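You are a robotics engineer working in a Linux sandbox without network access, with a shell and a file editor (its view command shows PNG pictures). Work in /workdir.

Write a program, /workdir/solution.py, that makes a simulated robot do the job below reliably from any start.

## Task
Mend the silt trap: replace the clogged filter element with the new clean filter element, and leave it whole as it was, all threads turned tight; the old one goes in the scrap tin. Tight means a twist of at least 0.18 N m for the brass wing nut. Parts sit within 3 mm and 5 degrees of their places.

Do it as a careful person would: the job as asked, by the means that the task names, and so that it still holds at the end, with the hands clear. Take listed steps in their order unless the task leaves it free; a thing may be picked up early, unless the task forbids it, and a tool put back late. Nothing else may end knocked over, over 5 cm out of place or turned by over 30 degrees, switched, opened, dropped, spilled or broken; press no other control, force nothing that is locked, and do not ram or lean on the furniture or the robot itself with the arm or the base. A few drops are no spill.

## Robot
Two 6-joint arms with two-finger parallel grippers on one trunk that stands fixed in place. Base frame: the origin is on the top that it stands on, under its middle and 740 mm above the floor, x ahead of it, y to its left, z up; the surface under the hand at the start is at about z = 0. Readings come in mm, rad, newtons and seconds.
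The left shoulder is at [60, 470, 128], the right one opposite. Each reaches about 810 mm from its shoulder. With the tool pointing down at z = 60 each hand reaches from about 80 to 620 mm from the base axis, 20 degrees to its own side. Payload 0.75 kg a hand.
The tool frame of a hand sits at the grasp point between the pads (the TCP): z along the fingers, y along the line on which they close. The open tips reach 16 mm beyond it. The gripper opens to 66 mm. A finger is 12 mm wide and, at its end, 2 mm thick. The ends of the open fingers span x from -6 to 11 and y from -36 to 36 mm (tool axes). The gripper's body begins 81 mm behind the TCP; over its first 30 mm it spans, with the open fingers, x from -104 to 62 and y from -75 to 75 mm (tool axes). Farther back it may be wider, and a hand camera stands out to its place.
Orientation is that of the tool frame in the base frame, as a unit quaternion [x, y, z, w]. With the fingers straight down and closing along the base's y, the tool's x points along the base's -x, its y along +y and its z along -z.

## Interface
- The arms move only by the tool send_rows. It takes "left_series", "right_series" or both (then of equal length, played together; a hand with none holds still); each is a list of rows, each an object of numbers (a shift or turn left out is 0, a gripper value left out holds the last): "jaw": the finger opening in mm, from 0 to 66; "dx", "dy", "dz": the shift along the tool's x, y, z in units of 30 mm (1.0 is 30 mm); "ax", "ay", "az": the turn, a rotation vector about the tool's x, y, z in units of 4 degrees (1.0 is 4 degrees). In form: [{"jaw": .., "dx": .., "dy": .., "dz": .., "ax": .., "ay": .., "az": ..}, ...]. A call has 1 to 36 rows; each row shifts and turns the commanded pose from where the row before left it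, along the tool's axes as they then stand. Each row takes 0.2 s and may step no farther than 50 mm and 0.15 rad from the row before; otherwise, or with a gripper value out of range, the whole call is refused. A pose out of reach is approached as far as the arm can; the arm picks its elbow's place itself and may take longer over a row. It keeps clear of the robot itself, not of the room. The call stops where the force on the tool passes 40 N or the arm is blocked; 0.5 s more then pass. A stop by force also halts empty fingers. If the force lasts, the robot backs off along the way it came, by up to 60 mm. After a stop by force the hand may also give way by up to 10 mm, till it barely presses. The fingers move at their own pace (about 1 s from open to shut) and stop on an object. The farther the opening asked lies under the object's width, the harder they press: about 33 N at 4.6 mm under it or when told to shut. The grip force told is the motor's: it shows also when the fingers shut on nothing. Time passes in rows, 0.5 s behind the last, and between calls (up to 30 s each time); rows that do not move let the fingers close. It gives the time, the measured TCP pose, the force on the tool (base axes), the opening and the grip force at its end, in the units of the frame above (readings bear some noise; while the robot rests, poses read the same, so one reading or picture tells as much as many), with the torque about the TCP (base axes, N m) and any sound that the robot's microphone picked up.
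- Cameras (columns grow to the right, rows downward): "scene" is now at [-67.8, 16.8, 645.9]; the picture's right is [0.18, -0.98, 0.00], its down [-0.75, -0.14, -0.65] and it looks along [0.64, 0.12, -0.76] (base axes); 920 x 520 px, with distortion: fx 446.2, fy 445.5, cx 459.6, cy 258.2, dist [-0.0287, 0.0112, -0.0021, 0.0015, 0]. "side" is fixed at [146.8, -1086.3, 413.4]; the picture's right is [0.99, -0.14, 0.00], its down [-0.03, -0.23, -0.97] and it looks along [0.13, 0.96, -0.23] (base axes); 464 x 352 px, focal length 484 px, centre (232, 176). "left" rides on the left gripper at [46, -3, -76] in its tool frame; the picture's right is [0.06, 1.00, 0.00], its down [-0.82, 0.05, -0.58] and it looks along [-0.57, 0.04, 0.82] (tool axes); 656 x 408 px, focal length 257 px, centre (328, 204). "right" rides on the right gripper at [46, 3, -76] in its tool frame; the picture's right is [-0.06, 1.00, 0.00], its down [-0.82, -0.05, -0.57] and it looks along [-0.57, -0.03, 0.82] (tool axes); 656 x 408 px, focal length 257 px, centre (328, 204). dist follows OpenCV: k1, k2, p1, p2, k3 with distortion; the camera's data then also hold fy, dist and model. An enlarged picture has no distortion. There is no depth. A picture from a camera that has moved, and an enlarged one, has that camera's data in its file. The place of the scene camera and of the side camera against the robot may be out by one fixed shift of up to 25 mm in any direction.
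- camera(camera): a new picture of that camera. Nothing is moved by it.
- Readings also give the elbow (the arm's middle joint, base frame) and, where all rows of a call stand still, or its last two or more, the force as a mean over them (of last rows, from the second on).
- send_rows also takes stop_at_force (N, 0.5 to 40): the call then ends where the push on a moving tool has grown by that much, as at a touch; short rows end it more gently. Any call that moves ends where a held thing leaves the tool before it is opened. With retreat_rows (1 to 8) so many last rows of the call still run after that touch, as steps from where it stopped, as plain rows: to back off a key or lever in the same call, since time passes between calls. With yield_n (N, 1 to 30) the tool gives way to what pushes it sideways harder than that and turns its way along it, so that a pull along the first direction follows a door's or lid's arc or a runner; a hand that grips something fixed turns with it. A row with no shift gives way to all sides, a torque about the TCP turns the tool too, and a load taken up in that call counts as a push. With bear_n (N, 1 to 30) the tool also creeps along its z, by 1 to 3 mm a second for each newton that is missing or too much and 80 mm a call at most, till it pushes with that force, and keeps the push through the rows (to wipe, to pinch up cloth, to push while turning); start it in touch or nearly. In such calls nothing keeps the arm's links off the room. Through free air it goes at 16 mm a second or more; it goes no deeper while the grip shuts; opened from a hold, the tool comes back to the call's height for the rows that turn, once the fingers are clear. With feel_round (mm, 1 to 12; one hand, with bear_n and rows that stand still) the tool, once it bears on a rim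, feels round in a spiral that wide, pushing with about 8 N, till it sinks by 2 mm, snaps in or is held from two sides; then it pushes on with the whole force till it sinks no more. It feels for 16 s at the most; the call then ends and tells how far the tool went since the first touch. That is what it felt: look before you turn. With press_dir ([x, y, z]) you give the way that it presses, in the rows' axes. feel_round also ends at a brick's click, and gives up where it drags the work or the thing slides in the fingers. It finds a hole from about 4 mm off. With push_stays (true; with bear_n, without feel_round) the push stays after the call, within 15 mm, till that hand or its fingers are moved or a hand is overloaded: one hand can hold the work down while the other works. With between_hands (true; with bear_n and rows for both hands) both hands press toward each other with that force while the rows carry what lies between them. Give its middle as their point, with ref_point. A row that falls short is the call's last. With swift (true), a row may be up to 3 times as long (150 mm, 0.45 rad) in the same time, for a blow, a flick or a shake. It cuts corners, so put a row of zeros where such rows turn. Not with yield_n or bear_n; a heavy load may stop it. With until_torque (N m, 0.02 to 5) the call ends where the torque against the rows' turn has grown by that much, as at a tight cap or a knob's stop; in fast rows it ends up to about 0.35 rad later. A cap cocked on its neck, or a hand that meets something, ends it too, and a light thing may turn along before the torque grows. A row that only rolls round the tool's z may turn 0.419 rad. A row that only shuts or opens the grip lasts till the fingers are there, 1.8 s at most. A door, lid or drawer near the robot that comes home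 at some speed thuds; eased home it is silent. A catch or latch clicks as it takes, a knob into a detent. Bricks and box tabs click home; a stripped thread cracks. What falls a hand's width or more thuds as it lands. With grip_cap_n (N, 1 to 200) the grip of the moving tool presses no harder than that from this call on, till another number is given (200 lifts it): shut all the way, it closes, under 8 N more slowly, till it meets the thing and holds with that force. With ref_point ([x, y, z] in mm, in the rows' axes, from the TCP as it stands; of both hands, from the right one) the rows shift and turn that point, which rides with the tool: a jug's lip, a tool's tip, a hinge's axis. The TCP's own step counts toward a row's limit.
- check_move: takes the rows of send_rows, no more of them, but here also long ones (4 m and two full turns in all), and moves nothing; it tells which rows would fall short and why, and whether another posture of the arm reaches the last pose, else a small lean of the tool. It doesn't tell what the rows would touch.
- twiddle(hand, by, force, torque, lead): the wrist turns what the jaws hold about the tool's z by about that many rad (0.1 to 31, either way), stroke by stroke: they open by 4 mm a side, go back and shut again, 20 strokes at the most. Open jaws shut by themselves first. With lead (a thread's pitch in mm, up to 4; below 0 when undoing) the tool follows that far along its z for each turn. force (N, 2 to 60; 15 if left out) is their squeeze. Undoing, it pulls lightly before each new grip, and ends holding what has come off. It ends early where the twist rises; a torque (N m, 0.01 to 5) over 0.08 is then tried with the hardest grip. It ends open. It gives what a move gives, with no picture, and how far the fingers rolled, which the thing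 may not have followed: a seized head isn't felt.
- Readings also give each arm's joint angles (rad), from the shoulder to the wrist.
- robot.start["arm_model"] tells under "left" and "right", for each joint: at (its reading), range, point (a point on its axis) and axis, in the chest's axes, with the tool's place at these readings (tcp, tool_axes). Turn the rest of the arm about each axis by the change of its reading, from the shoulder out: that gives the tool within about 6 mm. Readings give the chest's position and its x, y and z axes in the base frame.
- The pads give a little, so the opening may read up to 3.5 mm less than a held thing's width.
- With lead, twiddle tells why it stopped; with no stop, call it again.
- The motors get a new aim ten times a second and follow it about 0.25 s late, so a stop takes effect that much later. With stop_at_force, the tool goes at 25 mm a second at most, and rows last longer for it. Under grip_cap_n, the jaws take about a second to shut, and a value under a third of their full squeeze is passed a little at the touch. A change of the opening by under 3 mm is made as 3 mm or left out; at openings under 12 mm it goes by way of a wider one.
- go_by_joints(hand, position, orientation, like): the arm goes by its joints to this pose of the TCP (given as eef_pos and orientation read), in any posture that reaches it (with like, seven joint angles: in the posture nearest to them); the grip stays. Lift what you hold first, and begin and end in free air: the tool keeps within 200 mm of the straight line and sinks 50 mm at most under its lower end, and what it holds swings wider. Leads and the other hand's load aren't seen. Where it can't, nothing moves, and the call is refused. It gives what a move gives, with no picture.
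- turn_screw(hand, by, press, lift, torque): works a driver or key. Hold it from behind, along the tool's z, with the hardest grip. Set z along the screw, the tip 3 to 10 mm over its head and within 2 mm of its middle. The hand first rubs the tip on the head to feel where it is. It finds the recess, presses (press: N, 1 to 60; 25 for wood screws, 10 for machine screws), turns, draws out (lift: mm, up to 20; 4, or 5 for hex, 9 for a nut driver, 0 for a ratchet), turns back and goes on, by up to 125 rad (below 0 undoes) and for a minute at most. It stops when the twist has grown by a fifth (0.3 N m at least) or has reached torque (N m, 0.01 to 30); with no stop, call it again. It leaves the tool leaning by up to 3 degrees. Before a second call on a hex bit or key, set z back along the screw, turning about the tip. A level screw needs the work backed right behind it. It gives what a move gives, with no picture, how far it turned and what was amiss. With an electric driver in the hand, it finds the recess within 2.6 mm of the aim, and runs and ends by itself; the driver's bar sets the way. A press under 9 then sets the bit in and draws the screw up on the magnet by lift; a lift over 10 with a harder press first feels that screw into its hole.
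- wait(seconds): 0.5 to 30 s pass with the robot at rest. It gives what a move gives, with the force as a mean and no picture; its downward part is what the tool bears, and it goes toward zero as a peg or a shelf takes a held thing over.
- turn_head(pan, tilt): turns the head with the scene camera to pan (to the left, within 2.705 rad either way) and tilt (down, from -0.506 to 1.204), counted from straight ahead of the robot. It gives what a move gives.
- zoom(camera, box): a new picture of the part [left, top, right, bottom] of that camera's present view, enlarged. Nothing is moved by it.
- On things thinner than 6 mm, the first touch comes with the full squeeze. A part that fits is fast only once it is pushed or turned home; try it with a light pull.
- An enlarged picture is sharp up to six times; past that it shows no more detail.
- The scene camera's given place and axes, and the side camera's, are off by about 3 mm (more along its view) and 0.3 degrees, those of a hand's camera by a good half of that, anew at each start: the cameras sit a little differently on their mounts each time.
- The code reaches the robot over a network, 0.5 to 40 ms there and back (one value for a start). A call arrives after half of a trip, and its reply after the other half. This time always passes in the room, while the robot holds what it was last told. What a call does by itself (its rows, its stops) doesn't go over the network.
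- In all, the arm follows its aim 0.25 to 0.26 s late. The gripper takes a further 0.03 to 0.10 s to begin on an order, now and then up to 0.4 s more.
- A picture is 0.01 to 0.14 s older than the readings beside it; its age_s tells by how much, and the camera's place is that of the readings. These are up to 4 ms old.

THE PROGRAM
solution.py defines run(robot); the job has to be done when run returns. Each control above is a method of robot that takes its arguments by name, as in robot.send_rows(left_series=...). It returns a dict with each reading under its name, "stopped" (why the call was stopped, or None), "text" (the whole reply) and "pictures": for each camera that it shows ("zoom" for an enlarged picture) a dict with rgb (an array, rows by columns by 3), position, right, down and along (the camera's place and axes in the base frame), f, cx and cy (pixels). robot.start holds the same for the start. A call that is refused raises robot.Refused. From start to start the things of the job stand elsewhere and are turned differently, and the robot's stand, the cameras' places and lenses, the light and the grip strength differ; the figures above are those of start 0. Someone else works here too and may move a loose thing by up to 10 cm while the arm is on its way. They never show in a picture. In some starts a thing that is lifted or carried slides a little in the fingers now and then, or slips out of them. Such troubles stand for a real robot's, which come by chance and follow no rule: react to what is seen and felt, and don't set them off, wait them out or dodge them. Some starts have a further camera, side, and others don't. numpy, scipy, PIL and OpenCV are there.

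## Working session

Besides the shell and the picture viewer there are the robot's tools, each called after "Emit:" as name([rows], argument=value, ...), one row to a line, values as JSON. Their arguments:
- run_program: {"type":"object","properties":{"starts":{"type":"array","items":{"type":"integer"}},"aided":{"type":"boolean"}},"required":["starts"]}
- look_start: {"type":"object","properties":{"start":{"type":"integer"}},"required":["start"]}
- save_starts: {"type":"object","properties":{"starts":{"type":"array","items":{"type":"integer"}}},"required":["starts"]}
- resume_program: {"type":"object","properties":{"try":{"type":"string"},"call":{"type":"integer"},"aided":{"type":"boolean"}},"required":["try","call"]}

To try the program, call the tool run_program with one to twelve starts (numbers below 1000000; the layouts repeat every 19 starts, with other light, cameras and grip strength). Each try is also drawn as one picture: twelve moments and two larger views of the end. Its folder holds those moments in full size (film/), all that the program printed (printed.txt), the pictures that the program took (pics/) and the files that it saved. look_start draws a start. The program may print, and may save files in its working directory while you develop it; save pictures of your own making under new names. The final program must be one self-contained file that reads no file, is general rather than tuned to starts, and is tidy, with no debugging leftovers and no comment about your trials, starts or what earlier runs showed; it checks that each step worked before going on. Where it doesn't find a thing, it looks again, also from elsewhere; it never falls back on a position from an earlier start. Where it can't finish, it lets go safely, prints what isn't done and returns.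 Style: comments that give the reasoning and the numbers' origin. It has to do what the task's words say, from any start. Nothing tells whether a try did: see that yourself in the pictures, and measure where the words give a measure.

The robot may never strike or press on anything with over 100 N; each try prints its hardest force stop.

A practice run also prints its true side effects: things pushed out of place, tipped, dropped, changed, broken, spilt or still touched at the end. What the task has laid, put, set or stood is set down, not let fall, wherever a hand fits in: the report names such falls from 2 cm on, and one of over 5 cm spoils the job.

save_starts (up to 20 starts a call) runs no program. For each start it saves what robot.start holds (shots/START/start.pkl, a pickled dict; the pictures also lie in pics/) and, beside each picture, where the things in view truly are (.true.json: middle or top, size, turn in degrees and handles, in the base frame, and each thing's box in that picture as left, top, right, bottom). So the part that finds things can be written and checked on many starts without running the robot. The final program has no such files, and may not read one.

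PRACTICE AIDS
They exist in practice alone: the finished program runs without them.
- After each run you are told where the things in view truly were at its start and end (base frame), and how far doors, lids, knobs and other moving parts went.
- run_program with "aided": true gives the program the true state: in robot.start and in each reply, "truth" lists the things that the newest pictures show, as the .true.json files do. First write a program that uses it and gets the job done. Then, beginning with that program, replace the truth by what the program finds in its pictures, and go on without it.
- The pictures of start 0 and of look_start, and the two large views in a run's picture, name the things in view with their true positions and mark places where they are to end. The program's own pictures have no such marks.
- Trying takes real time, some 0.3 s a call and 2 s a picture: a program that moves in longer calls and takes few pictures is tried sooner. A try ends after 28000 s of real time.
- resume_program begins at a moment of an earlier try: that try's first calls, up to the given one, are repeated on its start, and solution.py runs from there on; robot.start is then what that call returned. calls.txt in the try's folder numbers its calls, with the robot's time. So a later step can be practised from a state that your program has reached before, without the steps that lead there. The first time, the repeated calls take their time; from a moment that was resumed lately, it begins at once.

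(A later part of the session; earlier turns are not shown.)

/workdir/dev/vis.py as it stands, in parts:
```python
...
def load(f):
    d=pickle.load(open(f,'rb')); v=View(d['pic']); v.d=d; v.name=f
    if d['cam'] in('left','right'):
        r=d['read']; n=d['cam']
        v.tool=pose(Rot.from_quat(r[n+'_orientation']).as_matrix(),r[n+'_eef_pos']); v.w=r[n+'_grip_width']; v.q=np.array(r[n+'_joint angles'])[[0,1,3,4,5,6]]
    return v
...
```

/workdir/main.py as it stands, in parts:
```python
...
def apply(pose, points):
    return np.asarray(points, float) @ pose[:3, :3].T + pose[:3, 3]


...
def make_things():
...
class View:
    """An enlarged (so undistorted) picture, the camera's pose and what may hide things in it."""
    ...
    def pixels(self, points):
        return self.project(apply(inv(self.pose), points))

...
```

View /workdir/start0/pics/000_scene.png

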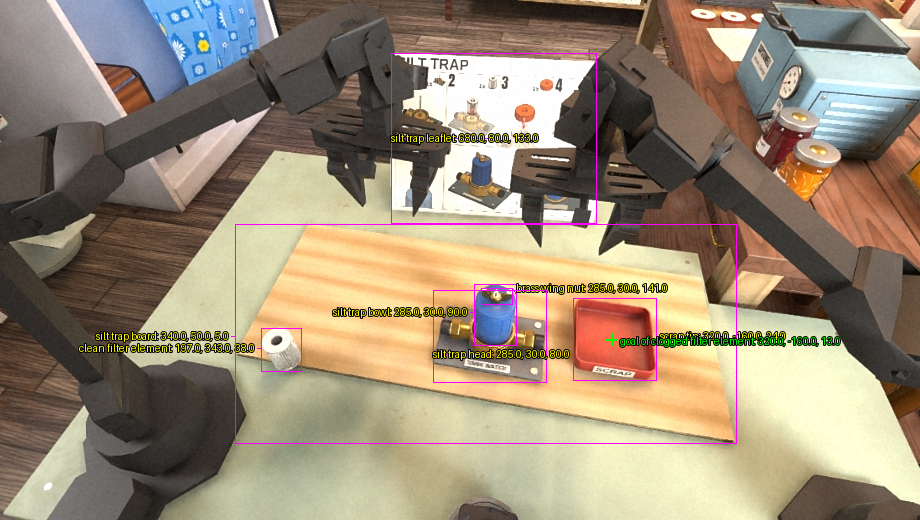

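```bash
cd /workdir && cat dev/fv.py; cat dev/ed.py; cat > dev/tint_stats.py <<'EOF'
import sys, glob, pickle, collections, numpy as np, cv2
sys.path.insert(0, '/workdir')
import main as M
things = M.make_things()
byname = {t.name: t for k, t in things.items() if k != 'head'}
res = collections.defaultdict(list)
for run in sys.argv[1:]:
  for f in sorted(glob.glob(f'/workdir/runs/{run}/fit*.pkl')):
    d = pickle.load(open(f, 'rb'))
    if d['thing'] in ('fingers', 'board') or (d['thing'] == 'trap' and d['nlines'] != len(things['closed'].lines)): continue
    pic = dict(d['pic']); pic['rgb'] = cv2.imdecode(pic['png'], 1)
    v = M.View(pic, d['view'])
    th = byname[d['thing']]
    mask = cv2.fillConvexPoly(np.zeros(v.size[::-1], np.uint8), cv2.convexHull(np.int32(v.pixels(M.apply(d['pose'], th.lines[:, :3])))), 1) > 0
    if not mask.any(): continue
    lab = v.colour[mask]
    good = d['share'] > 0.55
    cam = 'scene' if d['cam'] == 'scene' else 'hand'
    res[(th.name, cam, good)].append((th.tint(*lab.T).mean(), *np.median(lab, 0)))
    if 'element' in th.name and good:
        o = things['old' if th is things['clean'] else 'clean']
        res[(th.name + ' as other', cam, good)].append((o.tint(*lab.T).mean(), *np.median(lab, 0)))
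np.set_printoptions(precision=2, suppress=True, linewidth=200)
for k in sorted(res):
    a = np.array(res[k]); print(k, len(a), 'tint', np.percentile(a[:, 0], [0, 10, 50, 90, 100]), 'L', np.percentile(a[:, 1], [0, 50, 100]).round(), 'a', np.percentile(a[:, 2], [0, 50, 100]).round(), 'b', np.percentile(a[:, 3], [0, 50, 100]).round())
EOF
python3 dev/tint_stats.py '020_*' '019_*'; nproc; ls -la --time-style=full-iso runs/020_start*/solution.py runs/020_start*/film.png | cut -c30-
```

```text
# fv.py RUN COLS SCALE ids... : montage of fits with overlay
import sys,pickle,cv2,numpy as np
run=sys.argv[1]; cols=int(sys.argv[2]); sc=float(sys.argv[3]); ims=[]
for a in sys.argv[4:]:
    r,i=(a.split(':') if ':' in a else (run,a)); raw=i.endswith('r'); i=int(i.rstrip('r'))
    d=pickle.load(open('/workdir/runs/%s/fit%03d.pkl'%(r.split('/')[-1],i),'rb')); im=cv2.imdecode(d['pic']['png'],1)
    k=sc*656/im.shape[1]; im=cv2.resize(im,None,fx=k,fy=k,interpolation=cv2.INTER_AREA if k<1 else cv2.INTER_CUBIC).copy()
    if not raw:
        for u in d['pts']: cv2.circle(im,(int(u[0]*k*16-8),int(u[1]*k*16-8)),14,(0,255,0),-1,cv2.LINE_AA,4)
    cv2.putText(im,'%s %d %s %.2f'%(r[-7:],i,d['thing'],d['share']),(4,14),0,.45,(255,255,0),1,cv2.LINE_AA); ims.append(im)
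h=max(i.shape[0] for i in ims); w=max(i.shape[1] for i in ims)
ims=[np.pad(i,((0,h-i.shape[0]),(0,w-i.shape[1]),(0,0))) for i in ims]; ims+=[ims[0]*0]*(-len(ims)%cols)
cv2.imwrite('/workdir/pics/a.png',np.vstack([np.hstack(ims[i:i+cols]) for i in range(0,len(ims),cols)])[...,::-1])
def sub(f,a,b,n=1):
    f='/workdir/src/'+f; s=open(f).read(); assert s.count(a)>=1,(f,a); assert n==0 or s.count(a)==n,(s.count(a),a); open(f,'w').write(s.replace(a,b))
('bowl', 'hand', np.True_) 45 tint [0.84 0.89 0.93 0.96 0.97] L [21. 33. 47.] a [3. 5. 8.] b [-38. -25. -18.]
('bowl', 'scene', np.False_) 5 tint [0.01 0.05 0.2  0.66 0.91] L [31. 41. 81.] a [2. 5. 9.] b [-27.   9.  35.]
('clean element', 'hand', np.True_) 51 tint [0.82 0.86 0.91 0.99 1.  ] L [41. 70. 96.] a [1. 2. 6.] b [ 0.  7. 14.]
('clean element', 'scene', np.True_) 12 tint [0.94 0.94 0.99 1.   1.  ] L [58. 84. 89.] a [0. 2. 3.] b [-3.  6. 16.]
('clean element as other', 'hand', np.True_) 51 tint [0.   0.02 0.14 0.34 0.87] L [41. 70. 96.] a [1. 2. 6.] b [ 0.  7. 14.]
('clean element as other', 'scene', np.True_) 12 tint [0.   0.   0.02 0.28 0.4 ] L [58. 84. 89.] a [0. 2. 3.] b [-3.  6. 16.]
('clogged element', 'hand', np.True_) 23 tint [0.23 0.64 0.88 0.91 0.92] L [18. 34. 62.] a [ 4.  8. 13.] b [10. 19. 28.]
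('clogged element as other', 'hand', np.True_) 23 tint [0.01 0.03 0.21 0.33 0.51] L [18. 34. 62.] a [ 4.  8. 13.] b [10. 19. 28.]
('pressure disc', 'hand', np.False_) 1 tint [0. 0. 0. 0. 0.] L [39. 39. 39.] a [9. 9. 9.] b [-37. -37. -37.]
('pressure disc', 'hand', np.True_) 33 tint [0.21 0.58 0.85 0.94 0.96] L [25. 43. 63.] a [22. 34. 45.] b [26. 38. 51.]
('pressure disc', 'scene', np.False_) 15 tint [0.05 0.24 0.39 0.63 0.8 ] L [24. 39. 82.] a [ 6. 32. 41.] b [15. 24. 34.]
('scrap tin', 'hand', np.True_) 5 tint [0.32 0.33 0.33 0.36 0.37] L [23. 24. 40.] a [ 5.  8. 11.] b [13. 15. 21.]
('scrap tin', 'scene', np.True_) 7 tint [0.89 0.91 0.95 0.99 0.99] L [48. 51. 58.] a [36. 38. 47.] b [22. 29. 37.]
('trap', 'hand', np.True_) 42 tint [0.21 0.23 0.27 0.3  0.31] L [29. 43. 55.] a [3. 5. 7.] b [1. 6. 9.]
('trap', 'scene', np.True_) 7 tint [0.18 0.19 0.22 0.23 0.24] L [34. 42. 48.] a [3. 4. 5.] b [-2.  7.  8.]
('wing nut', 'hand', np.True_) 200 tint [0.33 0.43 0.5  0.66 0.89] L [20. 36. 52.] a [ 2.  6. 10.] b [ 8. 24. 36.]
2
664 1970-01-01 00:00:00.000000000 +0000 runs/020_start1/film.png
241 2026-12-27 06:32:10.680397547 +0000 runs/020_start1/solution.py
922 1970-01-01 00:00:00.000000000 +0000 runs/020_start2/film.png
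241 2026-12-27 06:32:10.736287017 +0000 runs/020_start2/solution.py
318 1970-01-01 00:00:00.000000000 +0000 runs/020_start3/film.png
241 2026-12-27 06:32:27.276076727 +0000 runs/020_start3/solution.py
149 1970-01-01 00:00:00.000000000 +0000 runs/020_start4/film.png
241 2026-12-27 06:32:09.132279520 +0000 runs/020_start4/solution.py
711 1970-01-01 00:00:00.000000000 +0000 runs/020_start5/film.png
241 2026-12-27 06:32:09.847556671 +0000 runs/020_start5/solution.py
940 1970-01-01 00:00:00.000000000 +0000 runs/020_start6/film.png
241 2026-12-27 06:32:26.597897432 +0000 runs/020_start6/solution.py
```

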